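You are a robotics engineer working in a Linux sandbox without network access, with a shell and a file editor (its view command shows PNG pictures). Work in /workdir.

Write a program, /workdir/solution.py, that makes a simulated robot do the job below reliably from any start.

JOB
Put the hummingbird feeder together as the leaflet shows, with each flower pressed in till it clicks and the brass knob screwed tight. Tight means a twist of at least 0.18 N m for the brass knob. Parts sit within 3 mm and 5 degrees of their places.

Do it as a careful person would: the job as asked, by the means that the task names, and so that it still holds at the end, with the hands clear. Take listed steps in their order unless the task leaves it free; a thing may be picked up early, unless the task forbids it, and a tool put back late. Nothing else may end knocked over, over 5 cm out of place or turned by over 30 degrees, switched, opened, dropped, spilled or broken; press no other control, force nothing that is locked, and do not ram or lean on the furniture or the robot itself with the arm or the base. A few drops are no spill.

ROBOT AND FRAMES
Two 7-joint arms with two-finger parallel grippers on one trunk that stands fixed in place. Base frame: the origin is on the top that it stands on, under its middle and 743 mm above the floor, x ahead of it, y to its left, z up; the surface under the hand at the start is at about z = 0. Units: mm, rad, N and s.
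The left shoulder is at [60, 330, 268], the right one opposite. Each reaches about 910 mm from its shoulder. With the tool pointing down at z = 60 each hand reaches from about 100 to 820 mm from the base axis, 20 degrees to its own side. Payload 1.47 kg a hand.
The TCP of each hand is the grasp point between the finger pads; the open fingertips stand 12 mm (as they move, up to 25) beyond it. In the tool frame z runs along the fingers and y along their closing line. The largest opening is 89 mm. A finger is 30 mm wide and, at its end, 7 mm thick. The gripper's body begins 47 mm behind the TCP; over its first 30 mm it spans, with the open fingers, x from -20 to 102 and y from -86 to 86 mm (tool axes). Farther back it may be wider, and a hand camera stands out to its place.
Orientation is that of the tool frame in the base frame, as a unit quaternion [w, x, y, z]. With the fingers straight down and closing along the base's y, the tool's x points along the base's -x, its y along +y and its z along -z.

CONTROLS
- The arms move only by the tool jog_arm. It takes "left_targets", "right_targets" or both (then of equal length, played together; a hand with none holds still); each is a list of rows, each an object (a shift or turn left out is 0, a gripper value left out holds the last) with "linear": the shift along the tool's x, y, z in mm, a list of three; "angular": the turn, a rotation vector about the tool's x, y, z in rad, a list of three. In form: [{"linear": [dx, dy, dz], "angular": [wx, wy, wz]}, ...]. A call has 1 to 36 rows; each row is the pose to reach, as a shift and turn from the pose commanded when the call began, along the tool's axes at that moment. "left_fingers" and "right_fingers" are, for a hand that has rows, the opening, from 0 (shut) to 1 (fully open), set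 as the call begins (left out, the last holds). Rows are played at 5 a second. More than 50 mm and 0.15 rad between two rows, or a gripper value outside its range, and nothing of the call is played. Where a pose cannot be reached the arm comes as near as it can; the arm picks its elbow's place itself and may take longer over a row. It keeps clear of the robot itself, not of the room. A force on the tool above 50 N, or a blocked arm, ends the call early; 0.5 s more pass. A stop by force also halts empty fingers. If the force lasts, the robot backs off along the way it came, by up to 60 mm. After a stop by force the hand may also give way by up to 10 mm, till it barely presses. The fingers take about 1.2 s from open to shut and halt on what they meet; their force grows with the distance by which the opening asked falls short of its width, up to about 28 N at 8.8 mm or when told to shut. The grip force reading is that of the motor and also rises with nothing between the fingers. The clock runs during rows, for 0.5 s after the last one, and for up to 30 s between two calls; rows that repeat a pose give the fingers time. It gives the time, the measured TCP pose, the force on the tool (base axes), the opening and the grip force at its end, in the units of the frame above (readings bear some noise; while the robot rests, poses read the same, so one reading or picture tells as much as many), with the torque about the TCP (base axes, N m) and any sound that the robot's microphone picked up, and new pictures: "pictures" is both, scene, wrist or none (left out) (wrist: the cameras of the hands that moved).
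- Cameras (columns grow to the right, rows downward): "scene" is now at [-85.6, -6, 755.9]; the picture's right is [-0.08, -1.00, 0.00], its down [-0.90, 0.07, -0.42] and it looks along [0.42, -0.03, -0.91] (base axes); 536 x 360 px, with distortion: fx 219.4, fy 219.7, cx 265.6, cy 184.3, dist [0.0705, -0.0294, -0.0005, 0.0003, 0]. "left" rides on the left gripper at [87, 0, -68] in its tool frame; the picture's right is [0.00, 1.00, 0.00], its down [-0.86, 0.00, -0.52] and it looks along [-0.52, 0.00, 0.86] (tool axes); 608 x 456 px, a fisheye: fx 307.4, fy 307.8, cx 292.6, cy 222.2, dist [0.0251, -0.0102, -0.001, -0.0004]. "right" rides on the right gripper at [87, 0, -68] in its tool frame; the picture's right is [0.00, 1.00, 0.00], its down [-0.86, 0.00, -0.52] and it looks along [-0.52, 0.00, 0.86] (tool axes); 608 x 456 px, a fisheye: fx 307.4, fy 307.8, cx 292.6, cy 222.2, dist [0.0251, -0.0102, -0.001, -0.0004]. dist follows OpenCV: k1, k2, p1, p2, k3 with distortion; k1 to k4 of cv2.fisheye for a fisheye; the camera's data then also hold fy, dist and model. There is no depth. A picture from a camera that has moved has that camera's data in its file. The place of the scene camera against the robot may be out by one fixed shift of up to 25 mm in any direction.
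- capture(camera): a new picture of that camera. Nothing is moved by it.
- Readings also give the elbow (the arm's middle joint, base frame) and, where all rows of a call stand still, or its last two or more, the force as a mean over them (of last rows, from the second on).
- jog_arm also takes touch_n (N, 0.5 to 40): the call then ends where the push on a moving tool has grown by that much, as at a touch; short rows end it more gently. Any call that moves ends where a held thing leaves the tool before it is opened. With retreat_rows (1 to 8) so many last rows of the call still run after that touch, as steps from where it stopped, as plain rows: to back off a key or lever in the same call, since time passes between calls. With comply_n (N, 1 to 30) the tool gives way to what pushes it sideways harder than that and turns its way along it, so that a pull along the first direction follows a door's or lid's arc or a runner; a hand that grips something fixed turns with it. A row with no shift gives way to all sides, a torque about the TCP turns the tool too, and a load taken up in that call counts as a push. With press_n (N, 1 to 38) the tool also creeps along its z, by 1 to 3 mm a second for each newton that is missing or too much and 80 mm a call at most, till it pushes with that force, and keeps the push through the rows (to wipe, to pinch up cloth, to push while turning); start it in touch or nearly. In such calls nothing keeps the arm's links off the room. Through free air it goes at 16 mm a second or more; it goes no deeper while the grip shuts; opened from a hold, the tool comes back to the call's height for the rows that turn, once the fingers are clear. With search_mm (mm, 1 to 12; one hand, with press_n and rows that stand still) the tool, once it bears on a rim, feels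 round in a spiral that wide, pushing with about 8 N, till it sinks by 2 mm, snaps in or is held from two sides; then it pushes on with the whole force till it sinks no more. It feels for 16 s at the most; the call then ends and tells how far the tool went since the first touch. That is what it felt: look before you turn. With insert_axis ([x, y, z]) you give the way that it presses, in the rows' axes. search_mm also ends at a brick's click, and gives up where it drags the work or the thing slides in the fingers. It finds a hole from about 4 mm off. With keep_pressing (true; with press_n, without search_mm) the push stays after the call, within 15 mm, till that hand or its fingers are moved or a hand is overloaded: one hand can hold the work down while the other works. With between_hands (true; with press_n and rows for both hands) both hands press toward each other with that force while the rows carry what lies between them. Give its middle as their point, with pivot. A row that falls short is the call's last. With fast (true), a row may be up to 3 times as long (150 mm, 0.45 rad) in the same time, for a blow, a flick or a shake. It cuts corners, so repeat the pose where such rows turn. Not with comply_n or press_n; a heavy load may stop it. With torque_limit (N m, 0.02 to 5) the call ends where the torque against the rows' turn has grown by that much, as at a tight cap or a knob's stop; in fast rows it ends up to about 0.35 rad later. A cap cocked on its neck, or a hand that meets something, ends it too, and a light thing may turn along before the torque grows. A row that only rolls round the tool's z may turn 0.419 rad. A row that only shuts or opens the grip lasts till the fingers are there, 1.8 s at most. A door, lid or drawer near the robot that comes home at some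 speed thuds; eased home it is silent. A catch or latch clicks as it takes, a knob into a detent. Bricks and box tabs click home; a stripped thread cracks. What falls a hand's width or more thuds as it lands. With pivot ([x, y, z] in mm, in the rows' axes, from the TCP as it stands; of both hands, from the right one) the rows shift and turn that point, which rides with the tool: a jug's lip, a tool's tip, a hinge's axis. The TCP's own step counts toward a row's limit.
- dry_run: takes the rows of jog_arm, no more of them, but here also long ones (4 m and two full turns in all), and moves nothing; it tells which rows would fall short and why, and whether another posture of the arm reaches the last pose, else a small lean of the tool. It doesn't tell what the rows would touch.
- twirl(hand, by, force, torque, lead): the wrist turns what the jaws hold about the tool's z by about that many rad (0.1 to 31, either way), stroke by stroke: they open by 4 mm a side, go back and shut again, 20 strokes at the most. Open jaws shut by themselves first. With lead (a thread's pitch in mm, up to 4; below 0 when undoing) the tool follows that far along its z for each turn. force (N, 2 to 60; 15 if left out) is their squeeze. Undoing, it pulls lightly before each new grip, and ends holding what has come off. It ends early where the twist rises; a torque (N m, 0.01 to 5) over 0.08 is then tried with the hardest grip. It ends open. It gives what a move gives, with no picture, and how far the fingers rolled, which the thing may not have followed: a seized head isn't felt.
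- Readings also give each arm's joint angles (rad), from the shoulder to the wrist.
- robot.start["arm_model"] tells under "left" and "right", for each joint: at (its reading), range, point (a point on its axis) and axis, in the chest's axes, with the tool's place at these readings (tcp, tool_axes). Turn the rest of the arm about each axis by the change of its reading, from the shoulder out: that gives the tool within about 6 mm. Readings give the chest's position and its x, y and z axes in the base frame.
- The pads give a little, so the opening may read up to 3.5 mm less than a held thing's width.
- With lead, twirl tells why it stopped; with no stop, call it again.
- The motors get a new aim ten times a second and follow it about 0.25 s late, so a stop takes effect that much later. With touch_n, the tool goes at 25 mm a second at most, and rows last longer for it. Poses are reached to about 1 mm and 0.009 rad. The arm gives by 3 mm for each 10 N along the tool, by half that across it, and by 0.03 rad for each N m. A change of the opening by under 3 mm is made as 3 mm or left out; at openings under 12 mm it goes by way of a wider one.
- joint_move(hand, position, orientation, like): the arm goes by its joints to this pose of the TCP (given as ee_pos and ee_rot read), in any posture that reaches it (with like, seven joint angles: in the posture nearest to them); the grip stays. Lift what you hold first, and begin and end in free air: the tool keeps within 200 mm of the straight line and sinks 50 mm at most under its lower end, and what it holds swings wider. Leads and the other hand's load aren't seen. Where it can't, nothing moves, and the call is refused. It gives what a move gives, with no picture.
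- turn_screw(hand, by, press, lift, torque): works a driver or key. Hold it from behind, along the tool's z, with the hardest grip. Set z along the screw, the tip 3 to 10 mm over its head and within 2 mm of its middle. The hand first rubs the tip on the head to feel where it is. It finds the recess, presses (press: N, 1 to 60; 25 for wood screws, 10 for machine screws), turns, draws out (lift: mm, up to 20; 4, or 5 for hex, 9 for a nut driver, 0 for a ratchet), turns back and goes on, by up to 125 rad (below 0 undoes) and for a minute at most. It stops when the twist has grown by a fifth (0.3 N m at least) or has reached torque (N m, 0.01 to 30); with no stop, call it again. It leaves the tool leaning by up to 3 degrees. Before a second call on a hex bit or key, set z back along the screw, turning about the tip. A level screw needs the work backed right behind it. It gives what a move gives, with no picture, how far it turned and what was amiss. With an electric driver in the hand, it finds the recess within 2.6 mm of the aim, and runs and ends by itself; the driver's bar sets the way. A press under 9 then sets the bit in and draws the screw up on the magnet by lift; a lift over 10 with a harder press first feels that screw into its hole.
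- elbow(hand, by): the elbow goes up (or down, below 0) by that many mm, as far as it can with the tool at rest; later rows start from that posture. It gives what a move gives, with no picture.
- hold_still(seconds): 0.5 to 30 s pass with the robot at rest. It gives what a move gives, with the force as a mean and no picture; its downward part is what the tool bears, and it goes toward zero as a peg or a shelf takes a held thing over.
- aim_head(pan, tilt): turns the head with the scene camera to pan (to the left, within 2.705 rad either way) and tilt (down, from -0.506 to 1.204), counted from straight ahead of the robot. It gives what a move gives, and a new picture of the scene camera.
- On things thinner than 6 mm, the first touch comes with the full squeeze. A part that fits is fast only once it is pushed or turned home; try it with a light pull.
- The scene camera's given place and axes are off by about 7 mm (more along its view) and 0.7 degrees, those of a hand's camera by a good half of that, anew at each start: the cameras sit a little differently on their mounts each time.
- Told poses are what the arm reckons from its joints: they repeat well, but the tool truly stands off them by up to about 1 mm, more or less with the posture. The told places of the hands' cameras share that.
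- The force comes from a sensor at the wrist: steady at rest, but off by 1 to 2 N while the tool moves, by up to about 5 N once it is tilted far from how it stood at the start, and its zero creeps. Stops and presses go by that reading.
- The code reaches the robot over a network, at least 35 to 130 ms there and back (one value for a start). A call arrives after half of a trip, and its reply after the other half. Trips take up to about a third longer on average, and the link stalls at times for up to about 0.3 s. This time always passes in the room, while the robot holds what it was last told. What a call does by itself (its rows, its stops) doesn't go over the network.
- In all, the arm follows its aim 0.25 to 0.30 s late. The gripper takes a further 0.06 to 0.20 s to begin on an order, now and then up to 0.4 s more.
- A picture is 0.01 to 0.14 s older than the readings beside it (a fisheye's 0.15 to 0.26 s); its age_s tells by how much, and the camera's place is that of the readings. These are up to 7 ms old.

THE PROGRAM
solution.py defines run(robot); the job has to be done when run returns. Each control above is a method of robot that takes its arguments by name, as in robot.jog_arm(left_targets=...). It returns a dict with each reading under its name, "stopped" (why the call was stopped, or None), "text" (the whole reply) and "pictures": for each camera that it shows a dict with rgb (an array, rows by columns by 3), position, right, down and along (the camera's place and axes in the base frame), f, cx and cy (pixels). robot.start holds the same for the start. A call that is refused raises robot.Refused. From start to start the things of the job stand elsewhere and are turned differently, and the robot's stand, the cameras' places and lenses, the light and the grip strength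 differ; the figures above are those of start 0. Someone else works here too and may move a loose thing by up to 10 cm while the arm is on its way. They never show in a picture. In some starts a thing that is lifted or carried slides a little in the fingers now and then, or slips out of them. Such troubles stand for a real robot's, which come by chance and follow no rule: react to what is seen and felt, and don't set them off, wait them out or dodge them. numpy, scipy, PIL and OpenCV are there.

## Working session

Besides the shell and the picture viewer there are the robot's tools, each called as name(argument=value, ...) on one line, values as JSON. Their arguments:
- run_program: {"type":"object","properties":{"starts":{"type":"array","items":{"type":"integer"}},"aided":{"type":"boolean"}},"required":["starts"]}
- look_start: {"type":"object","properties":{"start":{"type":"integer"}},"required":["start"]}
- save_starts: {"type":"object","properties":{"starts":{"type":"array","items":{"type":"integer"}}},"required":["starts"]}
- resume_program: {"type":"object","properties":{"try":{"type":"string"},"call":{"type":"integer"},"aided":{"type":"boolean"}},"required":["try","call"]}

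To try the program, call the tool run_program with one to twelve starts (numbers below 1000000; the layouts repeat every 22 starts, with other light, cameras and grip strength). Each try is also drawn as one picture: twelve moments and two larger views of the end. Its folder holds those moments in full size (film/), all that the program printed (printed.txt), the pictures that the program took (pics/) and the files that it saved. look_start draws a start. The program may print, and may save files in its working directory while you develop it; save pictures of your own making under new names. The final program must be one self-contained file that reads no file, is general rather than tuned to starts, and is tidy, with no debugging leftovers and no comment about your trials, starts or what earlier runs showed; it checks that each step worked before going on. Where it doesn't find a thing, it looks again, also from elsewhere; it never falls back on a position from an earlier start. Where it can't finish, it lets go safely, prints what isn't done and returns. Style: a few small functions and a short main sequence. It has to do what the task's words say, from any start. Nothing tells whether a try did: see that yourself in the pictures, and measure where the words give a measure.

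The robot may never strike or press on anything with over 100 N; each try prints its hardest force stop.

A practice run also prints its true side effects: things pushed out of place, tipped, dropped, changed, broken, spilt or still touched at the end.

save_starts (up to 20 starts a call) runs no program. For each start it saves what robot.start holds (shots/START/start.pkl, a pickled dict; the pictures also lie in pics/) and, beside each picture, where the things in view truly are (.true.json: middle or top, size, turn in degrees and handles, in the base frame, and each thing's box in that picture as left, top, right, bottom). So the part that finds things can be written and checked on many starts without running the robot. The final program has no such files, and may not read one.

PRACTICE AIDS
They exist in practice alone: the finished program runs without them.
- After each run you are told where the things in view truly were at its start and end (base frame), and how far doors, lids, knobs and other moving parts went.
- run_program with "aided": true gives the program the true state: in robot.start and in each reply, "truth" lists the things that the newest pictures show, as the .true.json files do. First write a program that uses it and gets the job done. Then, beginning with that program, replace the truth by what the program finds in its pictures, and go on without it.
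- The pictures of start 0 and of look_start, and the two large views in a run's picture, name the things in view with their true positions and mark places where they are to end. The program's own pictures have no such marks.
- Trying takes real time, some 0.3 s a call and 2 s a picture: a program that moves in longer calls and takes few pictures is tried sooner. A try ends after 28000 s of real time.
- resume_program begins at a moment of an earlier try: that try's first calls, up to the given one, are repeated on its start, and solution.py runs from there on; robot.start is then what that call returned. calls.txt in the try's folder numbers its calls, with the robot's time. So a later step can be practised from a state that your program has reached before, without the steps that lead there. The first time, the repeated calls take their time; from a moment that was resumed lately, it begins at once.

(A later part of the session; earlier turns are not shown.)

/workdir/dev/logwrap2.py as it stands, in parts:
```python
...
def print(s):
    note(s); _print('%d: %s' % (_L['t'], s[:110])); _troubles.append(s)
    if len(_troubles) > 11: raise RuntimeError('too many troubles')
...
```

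run_program(starts=[310,309,312,321,325,329,332,333,336,341,344,346])

```text
start 310: the program ran to its end; ended at 1065 s after 632 calls; force stops 0; side effects: none; picture: runs/027_start310/film.png
truly, at the start (base frame, mm): feeder foot middle [237.0, -232.0, 84.0], turned -84.0 degrees; ant moat middle [449.0, -157.0, 17.0], turned -167.0 degrees; nectar basin middle [302.0, -47.0, 17.0], turned -85.0 degrees; feeder cover middle [274.0, -485.0, 17.0], turned 89.0 degrees; feeder flower middle [457.0, -74.0, 13.0], turned -109.0 degrees; feeder flower middle [459.0, 4.0, 13.0], turned 44.0 degrees; feeder flower middle [333.0, 209.0, 10.0], turned -1.0 degrees; feeder flower middle [130.0, 114.0, 13.0], turned -29.0 degrees; feeder flower middle [407.0, -262.0, 13.0], turned 131.0 degrees; feeder flower middle [125.0, -20.0, 13.0], turned 127.0 degrees; brass knob middle [243.0, -664.0, 13.0], turned -13.0 degrees; leaflet middle [641.0, -244.0, 133.0], turned -92.0 degrees; flower holder middle [312.0, 137.0, 9.0], turned -94.0 degrees
truly, at the end (base frame, mm): feeder foot middle [237.0, -231.0, 84.0], turned -84.0 degrees; nectar basin middle [237.0, -231.0, 109.0], turned -108.0 degrees; feeder cover middle [237.0, -231.0, 137.0], turned 158.0 degrees; feeder flower middle [244.0, -281.0, 134.0], turned -63.0 degrees; feeder flower middle [230.0, -182.0, 134.0], turned 71.0 degrees; feeder flower middle [198.0, -262.0, 134.0], turned 77.0 degrees; feeder flower middle [283.0, -250.0, 134.0], turned -9.0 degrees; feeder flower middle [277.0, -201.0, 134.0], turned 146.0 degrees; feeder flower middle [191.0, -212.0, 134.0], turned 106.0 degrees; brass knob middle [237.0, -231.0, 166.0], turned 50.0 degrees; flower holder middle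 [312.0, 137.0, 9.0], turned -94.0 degrees
A step failed: the cover slipped out of the fingers.
A step failed: the fingers missed the cover.
A step failed: the flower slipped out of the fingers.
Done.

start 309: the program ran to its end; ended at 857 s after 514 calls; force stops 0; side effects: none; picture: runs/027_start309/film.png
truly, at the start (base frame, mm): feeder foot middle [299.0, -346.0, 84.0], turned 136.0 degrees; ant moat middle [433.0, -99.0, 17.0], turned 178.0 degrees; nectar basin middle [298.0, -108.0, 17.0], turned -95.0 degrees; feeder cover middle [328.0, -594.0, 17.0], turned 174.0 degrees; feeder flower middle [133.0, -69.0, 13.0], turned 163.0 degrees; feeder flower middle [115.0, 57.0, 13.0], turned 63.0 degrees; feeder flower middle [506.0, 83.0, 13.0], turned 85.0 degrees; feeder flower middle [120.0, 156.0, 13.0], turned -20.0 degrees; feeder flower middle [183.0, 164.0, 13.0], turned 90.0 degrees; feeder flower middle [421.0, -168.0, 13.0], turned -49.0 degrees; brass knob middle [145.0, -666.0, 13.0], turned 122.0 degrees; leaflet middle [610.0, -270.0, 133.0], turned -93.0 degrees; flower holder middle [320.0, 65.0, 9.0], turned -90.0 degrees
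truly, at the end (base frame, mm): feeder foot middle [299.0, -346.0, 84.0], turned 136.0 degrees; nectar basin middle [299.0, -345.0, 109.0], turned -143.0 degrees; feeder cover middle [299.0, -345.0, 137.0], turned -145.0 degrees; feeder flower middle [258.0, -374.0, 134.0], turned 102.0 degrees; feeder flower middle [303.0, -395.0, 134.0], turned -59.0 degrees; feeder flower middle [295.0, -296.0, 134.0], turned -22.0 degrees; feeder flower middle [254.0, -324.0, 134.0], turned 1.0 degrees; feeder flower middle [340.0, -317.0, 134.0], turned 25.0 degrees; brass knob middle [299.0, -346.0, 166.0], turned 169.0 degrees
A step failed: the fingers missed the flower.
Done.

start 312: the program ran to its end; ended at 939 s after 528 calls; force stops 0; side effects: none; picture: runs/027_start312/film.png
truly, at the start (base frame, mm): feeder foot middle [561.0, -96.0, 84.0], turned -84.0 degrees; ant moat middle [506.0, 91.0, 17.0], turned -24.0 degrees; nectar basin middle [346.0, -32.0, 17.0], turned 171.0 degrees; feeder cover middle [764.0, -15.0, 17.0], turned -7.0 degrees; feeder flower middle [289.0, -201.0, 13.0], turned 25.0 degrees; feeder flower middle [345.0, 289.0, 13.0], turned 129.0 degrees; feeder flower middle [105.0, -143.0, 13.0], turned -71.0 degrees; feeder flower middle [241.0, 178.0, 13.0], turned 128.0 degrees; feeder flower middle [82.0, -91.0, 13.0], turned -92.0 degrees; feeder flower middle [118.0, 168.0, 13.0], turned 28.0 degrees; brass knob middle [789.0, -161.0, 13.0], turned -127.0 degrees; leaflet middle [598.0, 283.0, 133.0], turned -1.0 degrees; flower holder middle [185.0, 20.0, 9.0], turned 0.0 degrees
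truly, at the end (base frame, mm): feeder foot middle [561.0, -96.0, 84.0], turned -84.0 degrees; nectar basin middle [561.0, -96.0, 109.0], turned 141.0 degrees; feeder cover middle [561.0, -96.0, 137.0], turned -6.0 degrees; feeder flower middle [532.0, -136.0, 134.0], turned 35.0 degrees; feeder flower middle [541.0, -50.0, 134.0], turned -163.0 degrees; feeder flower middle [581.0, -141.0, 134.0], turned -72.0 degrees; feeder flower middle [611.0, -101.0, 134.0], turned 62.0 degrees; feeder flower middle [512.0, -90.0, 134.0], turned -132.0 degrees; feeder flower middle [591.0, -55.0, 134.0], turned -32.0 degrees; brass knob middle [561.0, -96.0, 166.0], turned -105.0 degrees; leaflet middle [598.0, 283.0, 133.0], turned -1.0 degrees
A step failed: the fingers missed the ant moat.
Done.

start 321: the program ran to its end; ended at 694 s after 383 calls; force stops 0; side effects: none; picture: runs/027_start321/film.png
truly, at the start (base frame, mm): feeder foot middle [247.0, -339.0, 84.0], turned -178.0 degrees; ant moat middle [341.0, -123.0, 17.0], turned 72.0 degrees; nectar basin middle [107.0, -149.0, 17.0], turned 166.0 degrees; feeder cover middle [176.0, -584.0, 17.0], turned 65.0 degrees; feeder flower middle [111.0, 36.0, 13.0], turned -137.0 degrees; feeder flower middle [465.0, -80.0, 13.0], turned 95.0 degrees; feeder flower middle [236.0, 162.0, 13.0], turned -113.0 degrees; feeder flower middle [512.0, 94.0, 13.0], turned 150.0 degrees; feeder flower middle [327.0, -218.0, 13.0], turned -37.0 degrees; feeder flower middle [302.0, -36.0, 13.0], turned -47.0 degrees; brass knob middle [362.0, -746.0, 13.0], turned 134.0 degrees; flower holder middle [320.0, 65.0, 9.0], turned -90.0 degrees; leaflet middle [586.0, -434.0, 133.0], turned -86.0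 degrees
truly, at the end (base frame, mm): feeder foot middle [247.0, -339.0, 84.0], turned -178.0 degrees; ant moat middle [247.0, -339.0, 75.0], turned 21.0 degrees; nectar basin middle [247.0, -338.0, 109.0], turned 89.0 degrees; feeder cover middle [247.0, -338.0, 137.0], turned 130.0 degrees; feeder flower middle [263.0, -291.0, 134.0], turned -140.0 degrees; feeder flower middle [279.0, -377.0, 134.0], turned 80.0 degrees; feeder flower middle [296.0, -330.0, 134.0], turned -60.0 degrees; feeder flower middle [214.0, -300.0, 134.0], turned -130.0 degrees
Done.

start 325: the program ran to its end; ended at 867 s after 528 calls; force stops 0; side effects: none; picture: runs/027_start325/film.png
truly, at the start (base frame, mm): feeder foot middle [234.0, -293.0, 84.0], turned 169.0 degrees; ant moat middle [368.0, -86.0, 17.0], turned -143.0 degrees; nectar basin middle [128.0, -101.0, 17.0], turned 92.0 degrees; feeder cover middle [259.0, -525.0, 17.0], turned 94.0 degrees; feeder flower middle [64.0, 54.0, 13.0], turned -170.0 degrees; feeder flower middle [434.0, 52.0, 13.0], turned -127.0 degrees; feeder flower middle [152.0, 133.0, 13.0], turned 35.0 degrees; feeder flower middle [377.0, 8.0, 13.0], turned 172.0 degrees; feeder flower middle [315.0, -162.0, 13.0], turned 29.0 degrees; feeder flower middle [442.0, 140.0, 13.0], turned -95.0 degrees; brass knob middle [109.0, -644.0, 13.0], turned 177.0 degrees; leaflet middle [566.0, -226.0, 133.0], turned -87.0 degrees; flower holder middle [270.0, 65.0, 9.0], turned -90.0 degrees
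truly, at the end (base frame, mm): feeder foot middle [234.0, -293.0, 84.0], turned 169.0 degrees; nectar basin middle [235.0, -292.0, 109.0], turned 34.0 degrees; feeder cover middle [235.0, -292.0, 137.0], turned 151.0 degrees; feeder flower middle [192.0, -318.0, 134.0], turned 128.0 degrees; feeder flower middle [191.0, -268.0, 134.0], turned 171.0 degrees; feeder flower middle [278.0, -317.0, 134.0], turned 37.0 degrees; feeder flower middle [235.0, -342.0, 134.0], turned 118.0 degrees; feeder flower middle [234.0, -242.0, 134.0], turned -86.0 degrees
A step failed: the fingers missed the flower.
Done.

start 329: the program ran to its end; ended at 832 s after 467 calls; force stops 0; side effects: none; picture: runs/027_start329/film.png
truly, at the start (base frame, mm): feeder foot middle [601.0, -146.0, 84.0], turned -176.0 degrees; ant moat middle [494.0, -1.0, 17.0], turned 0.0 degrees; nectar basin middle [398.0, -143.0, 17.0], turned -98.0 degrees; feeder cover middle [847.0, -50.0, 17.0], turned 86.0 degrees; feeder flower middle [84.0, -70.0, 13.0], turned -88.0 degrees; feeder flower middle [382.0, 170.0, 13.0], turned -166.0 degrees; feeder flower middle [515.0, 67.0, 13.0], turned -125.0 degrees; feeder flower middle [170.0, 213.0, 13.0], turned 65.0 degrees; feeder flower middle [135.0, -86.0, 13.0], turned 19.0 degrees; feeder flower middle [404.0, 94.0, 13.0], turned -120.0 degrees; brass knob middle [828.0, 90.0, 13.0], turned -29.0 degrees; flower holder middle [235.0, -30.0, 9.0], turned 0.0 degrees; leaflet middle [648.0, 276.0, 133.0], turned 1.0 degrees
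truly, at the end (base frame, mm): feeder foot middle [601.0, -146.0, 84.0], turned -176.0 degrees; ant moat middle [601.0, -146.0, 75.0], turned -12.0 degrees; nectar basin middle [601.0, -146.0, 109.0], turned -110.0 degrees; feeder cover middle [601.0, -146.0, 137.0], turned 97.0 degrees; feeder flower middle [607.0, -195.0, 134.0], turned 14.0 degrees; feeder flower middle [647.0, -165.0, 134.0], turned 104.0 degrees; feeder flower middle [561.0, -176.0, 134.0], turned -154.0 degrees; feeder flower middle [641.0, -116.0, 134.0], turned 6.0 degrees; feeder flower middle [555.0, -126.0, 134.0], turned -63.0 degrees; feeder flower middle [595.0, -96.0, 134.0], turned -93.0 degrees; brass knob middle [601.0, -146.0, 166.0], turned -110.0 degrees; leaflet middle [648.0, 276.0, 133.0], turned 1.0 degrees
A step failed: no flower was found.
Done.

start 332: the program ran to its end; ended at 713 s after 405 calls; force stops 0; side effects: none; picture: runs/027_start332/film.png
truly, at the start (base frame, mm): feeder foot middle [237.0, -232.0, 84.0], turned -84.0 degrees; ant moat middle [449.0, -157.0, 17.0], turned -167.0 degrees; nectar basin middle [302.0, -47.0, 17.0], turned -85.0 degrees; feeder cover middle [274.0, -485.0, 17.0], turned 89.0 degrees; feeder flower middle [457.0, -74.0, 13.0], turned -109.0 degrees; feeder flower middle [459.0, 4.0, 13.0], turned 44.0 degrees; feeder flower middle [333.0, 209.0, 10.0], turned -1.0 degrees; feeder flower middle [130.0, 114.0, 13.0], turned -29.0 degrees; feeder flower middle [407.0, -262.0, 13.0], turned 131.0 degrees; feeder flower middle [125.0, -20.0, 13.0], turned 127.0 degrees; brass knob middle [243.0, -664.0, 13.0], turned -13.0 degrees; flower holder middle [312.0, 137.0, 9.0], turned -94.0 degrees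; leaflet middle [641.0, -244.0, 133.0], turned -92.0 degrees
truly, at the end (base frame, mm): feeder foot middle [237.0, -231.0, 84.0], turned -84.0 degrees; nectar basin middle [237.0, -231.0, 109.0], turned -107.0 degrees; feeder cover middle [237.0, -231.0, 137.0], turned 152.0 degrees; feeder flower middle [194.0, -257.0, 134.0], turned -119.0 degrees; feeder flower middle [279.0, -205.0, 134.0], turned 2.0 degrees; feeder flower middle [238.0, -281.0, 134.0], turned 41.0 degrees; feeder flower middle [193.0, -207.0, 134.0], turned -92.0 degrees; feeder flower middle [235.0, -181.0, 134.0], turned 102.0 degrees; feeder flower middle [281.0, -255.0, 134.0], turned 87.0 degrees; brass knob middle [237.0, -231.0, 166.0], turned 50.0 degrees; flower holder middle [312.0, 137.0, 9.0], turned -94.0 degrees
Done.

start 333: the program ran to its end; ended at 1057 s after 643 calls; force stops 0; side effects: none; picture: runs/027_start333/film.png
truly, at the start (base frame, mm): feeder foot middle [201.0, -184.0, 84.0], turned 171.0 degrees; ant moat middle [348.0, -195.0, 17.0], turned -138.0 degrees; nectar basin middle [285.0, 26.0, 17.0], turned -85.0 degrees; feeder cover middle [350.0, -392.0, 17.0], turned 84.0 degrees; feeder flower middle [457.0, 132.0, 13.0], turned -3.0 degrees; feeder flower middle [309.0, 320.0, 13.0], turned 117.0 degrees; feeder flower middle [111.0, 187.0, 13.0], turned 100.0 degrees; feeder flower middle [571.0, 173.0, 13.0], turned -175.0 degrees; feeder flower middle [143.0, 52.0, 13.0], turned -60.0 degrees; feeder flower middle [482.0, 21.0, 13.0], turned 110.0 degrees; brass knob middle [150.0, -481.0, 13.0], turned -29.0 degrees; leaflet middle [617.0, -111.0, 133.0], turned -89.0 degrees; flower holder middle [320.0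, 215.0, 9.0], turned -90.0 degrees
truly, at the end (base frame, mm): feeder foot middle [201.0, -184.0, 84.0], turned 171.0 degrees; nectar basin middle [201.0, -183.0, 109.0], turned -111.0 degrees; feeder cover middle [201.0, -183.0, 137.0], turned 134.0 degrees; feeder flower middle [166.0, -148.0, 134.0], turned 110.0 degrees; feeder flower middle [153.0, -196.0, 134.0], turned 84.0 degrees; feeder flower middle [250.0, -171.0, 134.0], turned 104.0 degrees; feeder flower middle [188.0, -231.0, 134.0], turned 132.0 degrees; feeder flower middle [215.0, -135.0, 134.0], turned -67.0 degrees; feeder flower middle [236.0, -219.0, 134.0], turned -6.0 degrees; brass knob middle [201.0, -184.0, 166.0], turned 47.0 degrees; flower holder middle [320.0, 215.0, 9.0], turned -90.0 degrees
A step failed: the fingers missed the flower.
A step failed: the flower is not where it was.
Done.

start 336: the program ran to its end; ended at 756 s after 397 calls; force stops 0; side effects: none; picture: runs/027_start336/film.png
truly, at the start (base frame, mm): feeder foot middle [307.0, -234.0, 84.0], turned -87.0 degrees; ant moat middle [442.0, -156.0, 17.0], turned 27.0 degrees; nectar basin middle [290.0, -50.0, 17.0], turned -90.0 degrees; feeder cover middle [238.0, -463.0, 17.0], turned -100.0 degrees; feeder flower middle [456.0, -76.0, 13.0], turned -123.0 degrees; feeder flower middle [97.0, 141.0, 13.0], turned -90.0 degrees; feeder flower middle [153.0, -55.0, 13.0], turned -34.0 degrees; feeder flower middle [481.0, 27.0, 13.0], turned 69.0 degrees; feeder flower middle [407.0, 24.0, 13.0], turned 29.0 degrees; feeder flower middle [455.0, 134.0, 13.0], turned -34.0 degrees; brass knob middle [267.0, -652.0, 13.0], turned 18.0 degrees; leaflet middle [617.0, -269.0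, 133.0], turned -89.0 degrees; flower holder middle [320.0, 115.0, 9.0], turned -90.0 degrees
truly, at the end (base frame, mm): feeder foot middle [307.0, -234.0, 84.0], turned -87.0 degrees; nectar basin middle [307.0, -234.0, 109.0], turned -117.0 degrees; feeder cover middle [307.0, -234.0, 137.0], turned -38.0 degrees; feeder flower middle [354.0, -215.0, 134.0], turned -130.0 degrees; feeder flower middle [261.0, -252.0, 134.0], turned -29.0 degrees; feeder flower middle [268.0, -203.0, 134.0], turned 5.0 degrees; feeder flower middle [314.0, -184.0, 134.0], turned 81.0 degrees; feeder flower middle [301.0, -283.0, 134.0], turned 3.0 degrees; feeder flower middle [347.0, -264.0, 134.0], turned -89.0 degrees; brass knob middle [307.0, -234.0, 166.0], turned 68.0 degrees; flower holder middle [320.0, 115.0, 9.0], turned -90.0 degrees
Done.

start 341: the program ran to its end; ended at 851 s after 511 calls; force stops 0; side effects: none; picture: runs/027_start341/film.png
truly, at the start (base frame, mm): feeder foot middle [257.0, -308.0, 84.0], turned 82.0 degrees; ant moat middle [465.0, -164.0, 17.0], turned -70.0 degrees; nectar basin middle [186.0, -117.0, 17.0], turned 75.0 degrees; feeder cover middle [341.0, -526.0, 17.0], turned 177.0 degrees; feeder flower middle [517.0, 166.0, 13.0], turned -93.0 degrees; feeder flower middle [179.0, 93.0, 13.0], turned 20.0 degrees; feeder flower middle [310.0, 223.0, 13.0], turned 141.0 degrees; feeder flower middle [478.0, -365.0, 13.0], turned -49.0 degrees; feeder flower middle [190.0, 29.0, 13.0], turned 39.0 degrees; feeder flower middle [456.0, 21.0, 13.0], turned -175.0 degrees; brass knob middle [198.0, -508.0, 13.0], turned 119.0 degrees; flower holder middle [323.0, 74.0, 9.0], turned -88.0 degrees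; leaflet middle [641.0, -339.0, 133.0], turned -91.0 degrees
truly, at the end (base frame, mm): feeder foot middle [257.0, -308.0, 84.0], turned 82.0 degrees; nectar basin middle [257.0, -308.0, 109.0], turned 34.0 degrees; feeder cover middle [257.0, -308.0, 137.0], turned -138.0 degrees; feeder flower middle [294.0, -275.0, 134.0], turned -127.0 degrees; feeder flower middle [210.0, -293.0, 134.0], turned 53.0 degrees; feeder flower middle [220.0, -342.0, 134.0], turned 96.0 degrees; feeder flower middle [305.0, -324.0, 134.0], turned -18.0 degrees; feeder flower middle [247.0, -259.0, 134.0], turned 47.0 degrees; feeder flower middle [268.0, -357.0, 134.0], turned -119.0 degrees; brass knob middle [257.0, -308.0, 166.0], turned 149.0 degrees
Done.

start 344: the program ran to its end; ended at 719 s after 389 calls; force stops 0; side effects: none; picture: runs/027_start344/film.png
truly, at the start (base frame, mm): feeder foot middle [232.0, 273.0, 84.0], turned 175.0 degrees; ant moat middle [428.0, 235.0, 17.0], turned -45.0 degrees; nectar basin middle [304.0, 462.0, 17.0], turned -86.0 degrees; feeder cover middle [360.0, 36.0, 17.0], turned -50.0 degrees; feeder flower middle [281.0, 730.0, 13.0], turned -175.0 degrees; feeder flower middle [185.0, 707.0, 13.0], turned 162.0 degrees; feeder flower middle [481.0, 655.0, 13.0], turned 140.0 degrees; feeder flower middle [125.0, 617.0, 13.0], turned -18.0 degrees; feeder flower middle [380.0, 709.0, 13.0], turned -128.0 degrees; feeder flower middle [518.0, 496.0, 13.0], turned -7.0 degrees; brass knob middle [366.0, -167.0, 13.0], turned -9.0 degrees; leaflet middle [644.0, 248.0, 133.0], turned -89.0 degrees; flower holder middle [320.0, 615.0, 9.0], turned -90.0 degrees
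truly, at the end (base frame, mm): feeder foot middle [229.0, 274.0, 84.0], turned 174.0 degrees; ant moat middle [229.0, 274.0, 75.0], turned -44.0 degrees; nectar basin middle [229.0, 274.0, 109.0], turned -131.0 degrees; feeder cover middle [229.0, 274.0, 137.0], turned -24.0 degrees; feeder flower middle [270.0, 303.0, 134.0], turned 133.0 degrees; feeder flower middle [189.0, 245.0, 134.0], turned 103.0 degrees; feeder flower middle [234.0, 224.0, 134.0], turned 45.0 degrees; feeder flower middle [275.0, 253.0, 134.0], turned -115.0 degrees; feeder flower middle [184.0, 294.0, 134.0], turned 101.0 degrees; feeder flower middle [224.0, 324.0, 134.0], turned -86.0 degrees; brass knob middle [229.0, 274.0, 166.0], turned 6.0 degrees; flower holder middle [320.0, 615.0, 9.0], turned -90.0 degrees
Done.

start 346: the program ran to its end; ended at 801 s after 481 calls; force stops 0; side effects: none; picture: runs/027_start346/film.png
truly, at the start (base frame, mm): feeder foot middle [198.0, -164.0, 84.0], turned 178.0 degrees; ant moat middle [88.0, 42.0, 17.0], turned -93.0 degrees; nectar basin middle [388.0, -153.0, 17.0], turned -64.0 degrees; feeder cover middle [290.0, -401.0, 17.0], turned -102.0 degrees; feeder flower middle [226.0, -13.0, 13.0], turned 119.0 degrees; feeder flower middle [462.0, 324.0, 13.0], turned -173.0 degrees; feeder flower middle [268.0, 86.0, 13.0], turned -149.0 degrees; feeder flower middle [365.0, 312.0, 13.0], turned -85.0 degrees; feeder flower middle [449.0, 198.0, 13.0], turned 30.0 degrees; feeder flower middle [455.0, 75.0, 13.0], turned 156.0 degrees; brass knob middle [345.0, -575.0, 13.0], turned -19.0 degrees; leaflet middle [621.0, -263.0, 133.0], turned -85.0 degrees; flower holder middle [320.0, 215.0, 9.0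], turned -90.0 degrees
truly, at the end (base frame, mm): feeder foot middle [198.0, -164.0, 84.0], turned 178.0 degrees; nectar basin middle [199.0, -164.0, 109.0], turned -42.0 degrees; feeder cover middle [199.0, -164.0, 137.0], turned -35.0 degrees; feeder flower middle [244.0, -143.0, 134.0], turned 130.0 degrees; feeder flower middle [153.0, -185.0, 134.0], turned -131.0 degrees; feeder flower middle [158.0, -136.0, 134.0], turned -92.0 degrees; feeder flower middle [240.0, -193.0, 134.0], turned -80.0 degrees; feeder flower middle [203.0, -114.0, 134.0], turned -25.0 degrees; feeder flower middle [194.0, -214.0, 134.0], turned 176.0 degrees; brass knob middle [198.0, -164.0, 166.0], turned 48.0 degrees; flower holder middle [320.0, 215.0, 9.0], turned -90.0 degrees; leaflet middle [621.0, -263.0, 133.0], turned -85.0 degrees
A step failed: the fingers missed the ant moat.
Done.
```

```bash
cd /workdir; for s in runs/027_*; do echo $s $(grep twirl -B1 $s/calls.txt | awk '{if($4=="twirl")printf "%.1f ",$2-p; p=$2}'); done; cmp solution.py dev/final_027.py && echo same
```

```text
runs/027_start309 6.9 8.8 8.7 8.5 8.7 8.7 8.8 8.8 8.7 8.7 8.8 8.7 8.8 16.0
runs/027_start310 7.0 8.9 8.8 8.9 8.9 8.5 8.9 8.9 8.8 8.8 9.2 8.9 8.9 16.0
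runs/027_start312 7.2 8.9 8.9 9.0 8.9 9.0 8.9 8.9 8.9 8.9 9.0 8.9 8.9 17.5
runs/027_start321 6.9 8.7 8.8 8.7 8.8 8.7 8.7 8.8 8.7 8.7 8.8 8.7 8.8 17.7
runs/027_start325 6.9 8.8 8.7 8.7 8.8 8.7 8.7 8.8 8.8 8.7 8.7 8.7 8.7 15.1
runs/027_start329 7.4 8.9 8.9 8.9 8.9 9.1 8.9 9.2 8.6 8.9 8.9 8.9 8.9 16.3
runs/027_start332 7.4 8.8 8.8 8.8 8.8 8.8 8.6 8.8 8.8 8.8 8.8 8.9 8.9 17.2
runs/027_start333 7.0 8.6 8.8 8.8 8.8 8.8 8.8 8.8 8.8 8.8 8.8 8.7 8.8 14.5
runs/027_start336 7.1 8.9 8.9 8.9 8.9 8.9 8.9 9.2 8.9 8.9 8.9 8.9 9.0 16.4
runs/027_start341 7.2 8.7 8.9 8.4 8.8 8.8 8.8 8.9 8.7 8.7 8.7 8.7 8.8 16.0
runs/027_start344 7.1 8.8 8.8 9.0 8.9 8.8 8.8 8.9 8.6 8.8 8.9 8.9 8.9 15.4
runs/027_start346 7.2 8.8 8.7 8.7 8.7 8.7 8.7 8.8 8.8 8.9 8.7 8.7 8.7 15.1
same
```

```bash
cd /workdir && python - <<'EOF'
import glob,cv2,numpy as np
ims=[]
for s in (309,321,325):
    f=max(glob.glob(f'runs/027_start{s}/pics/*.png'),key=lambda p:int(p.split('/')[-1].split('_')[0]));print(f)
    ims.append(cv2.imread(f))
cv2.imwrite('v/a.png',np.hstack(ims))
EOF
grep -n "open(\|pickle\|print(\|truth\|start [0-9]" solution.py; wc -l solution.py
```

```text
runs/027_start309/pics/559_right.png
runs/027_start321/pics/425_right.png
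runs/027_start325/pics/574_right.png
853:    def in_the_open(self, arm, polars):
881:        poses = self.in_the_open(arm, [(r, b, TRAVEL_HEIGHT, 0, 0.3) for r in radii for b in bearings])
894:        for pose in self.in_the_open(arm, (LOOKOUTS + change) * (1, arm.side, 1, arm.side, 1)):
1456:        print(f"A step failed: {trouble}.")
1467:    print("Not done: " + ", ".join(kind.name for kind in bench.to_do) if bench.to_do else "Done.")
1467 solution.py
```

View /workdir/v/a.png

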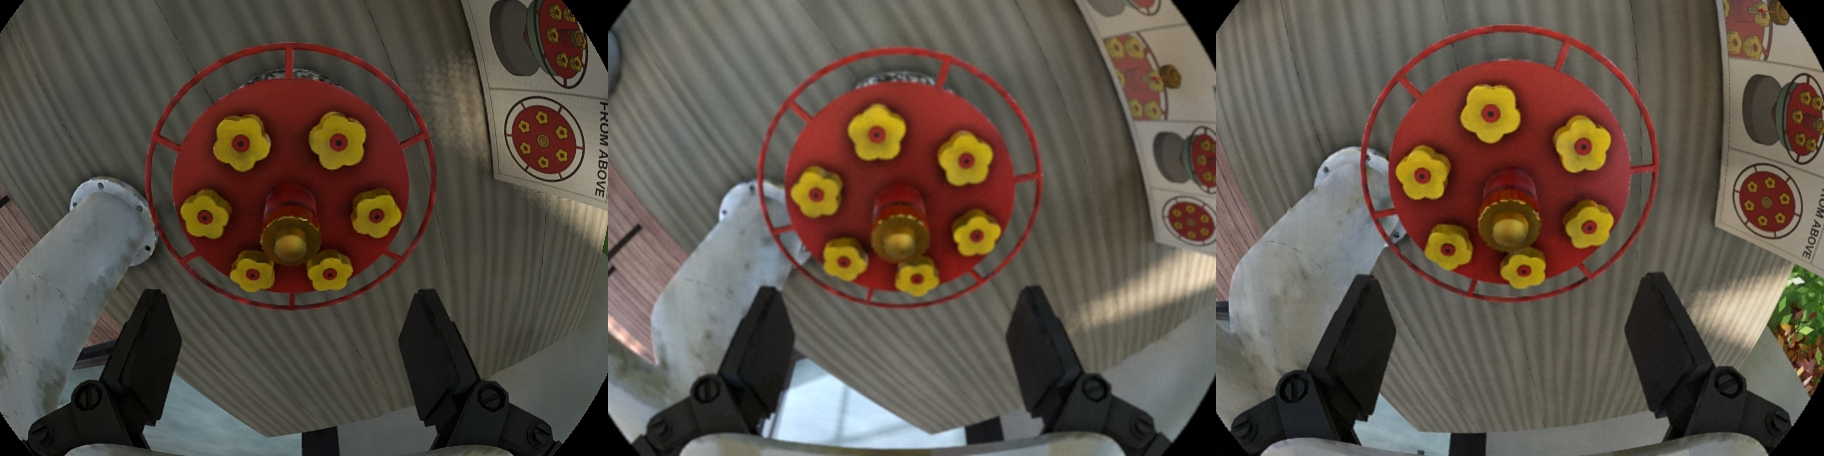

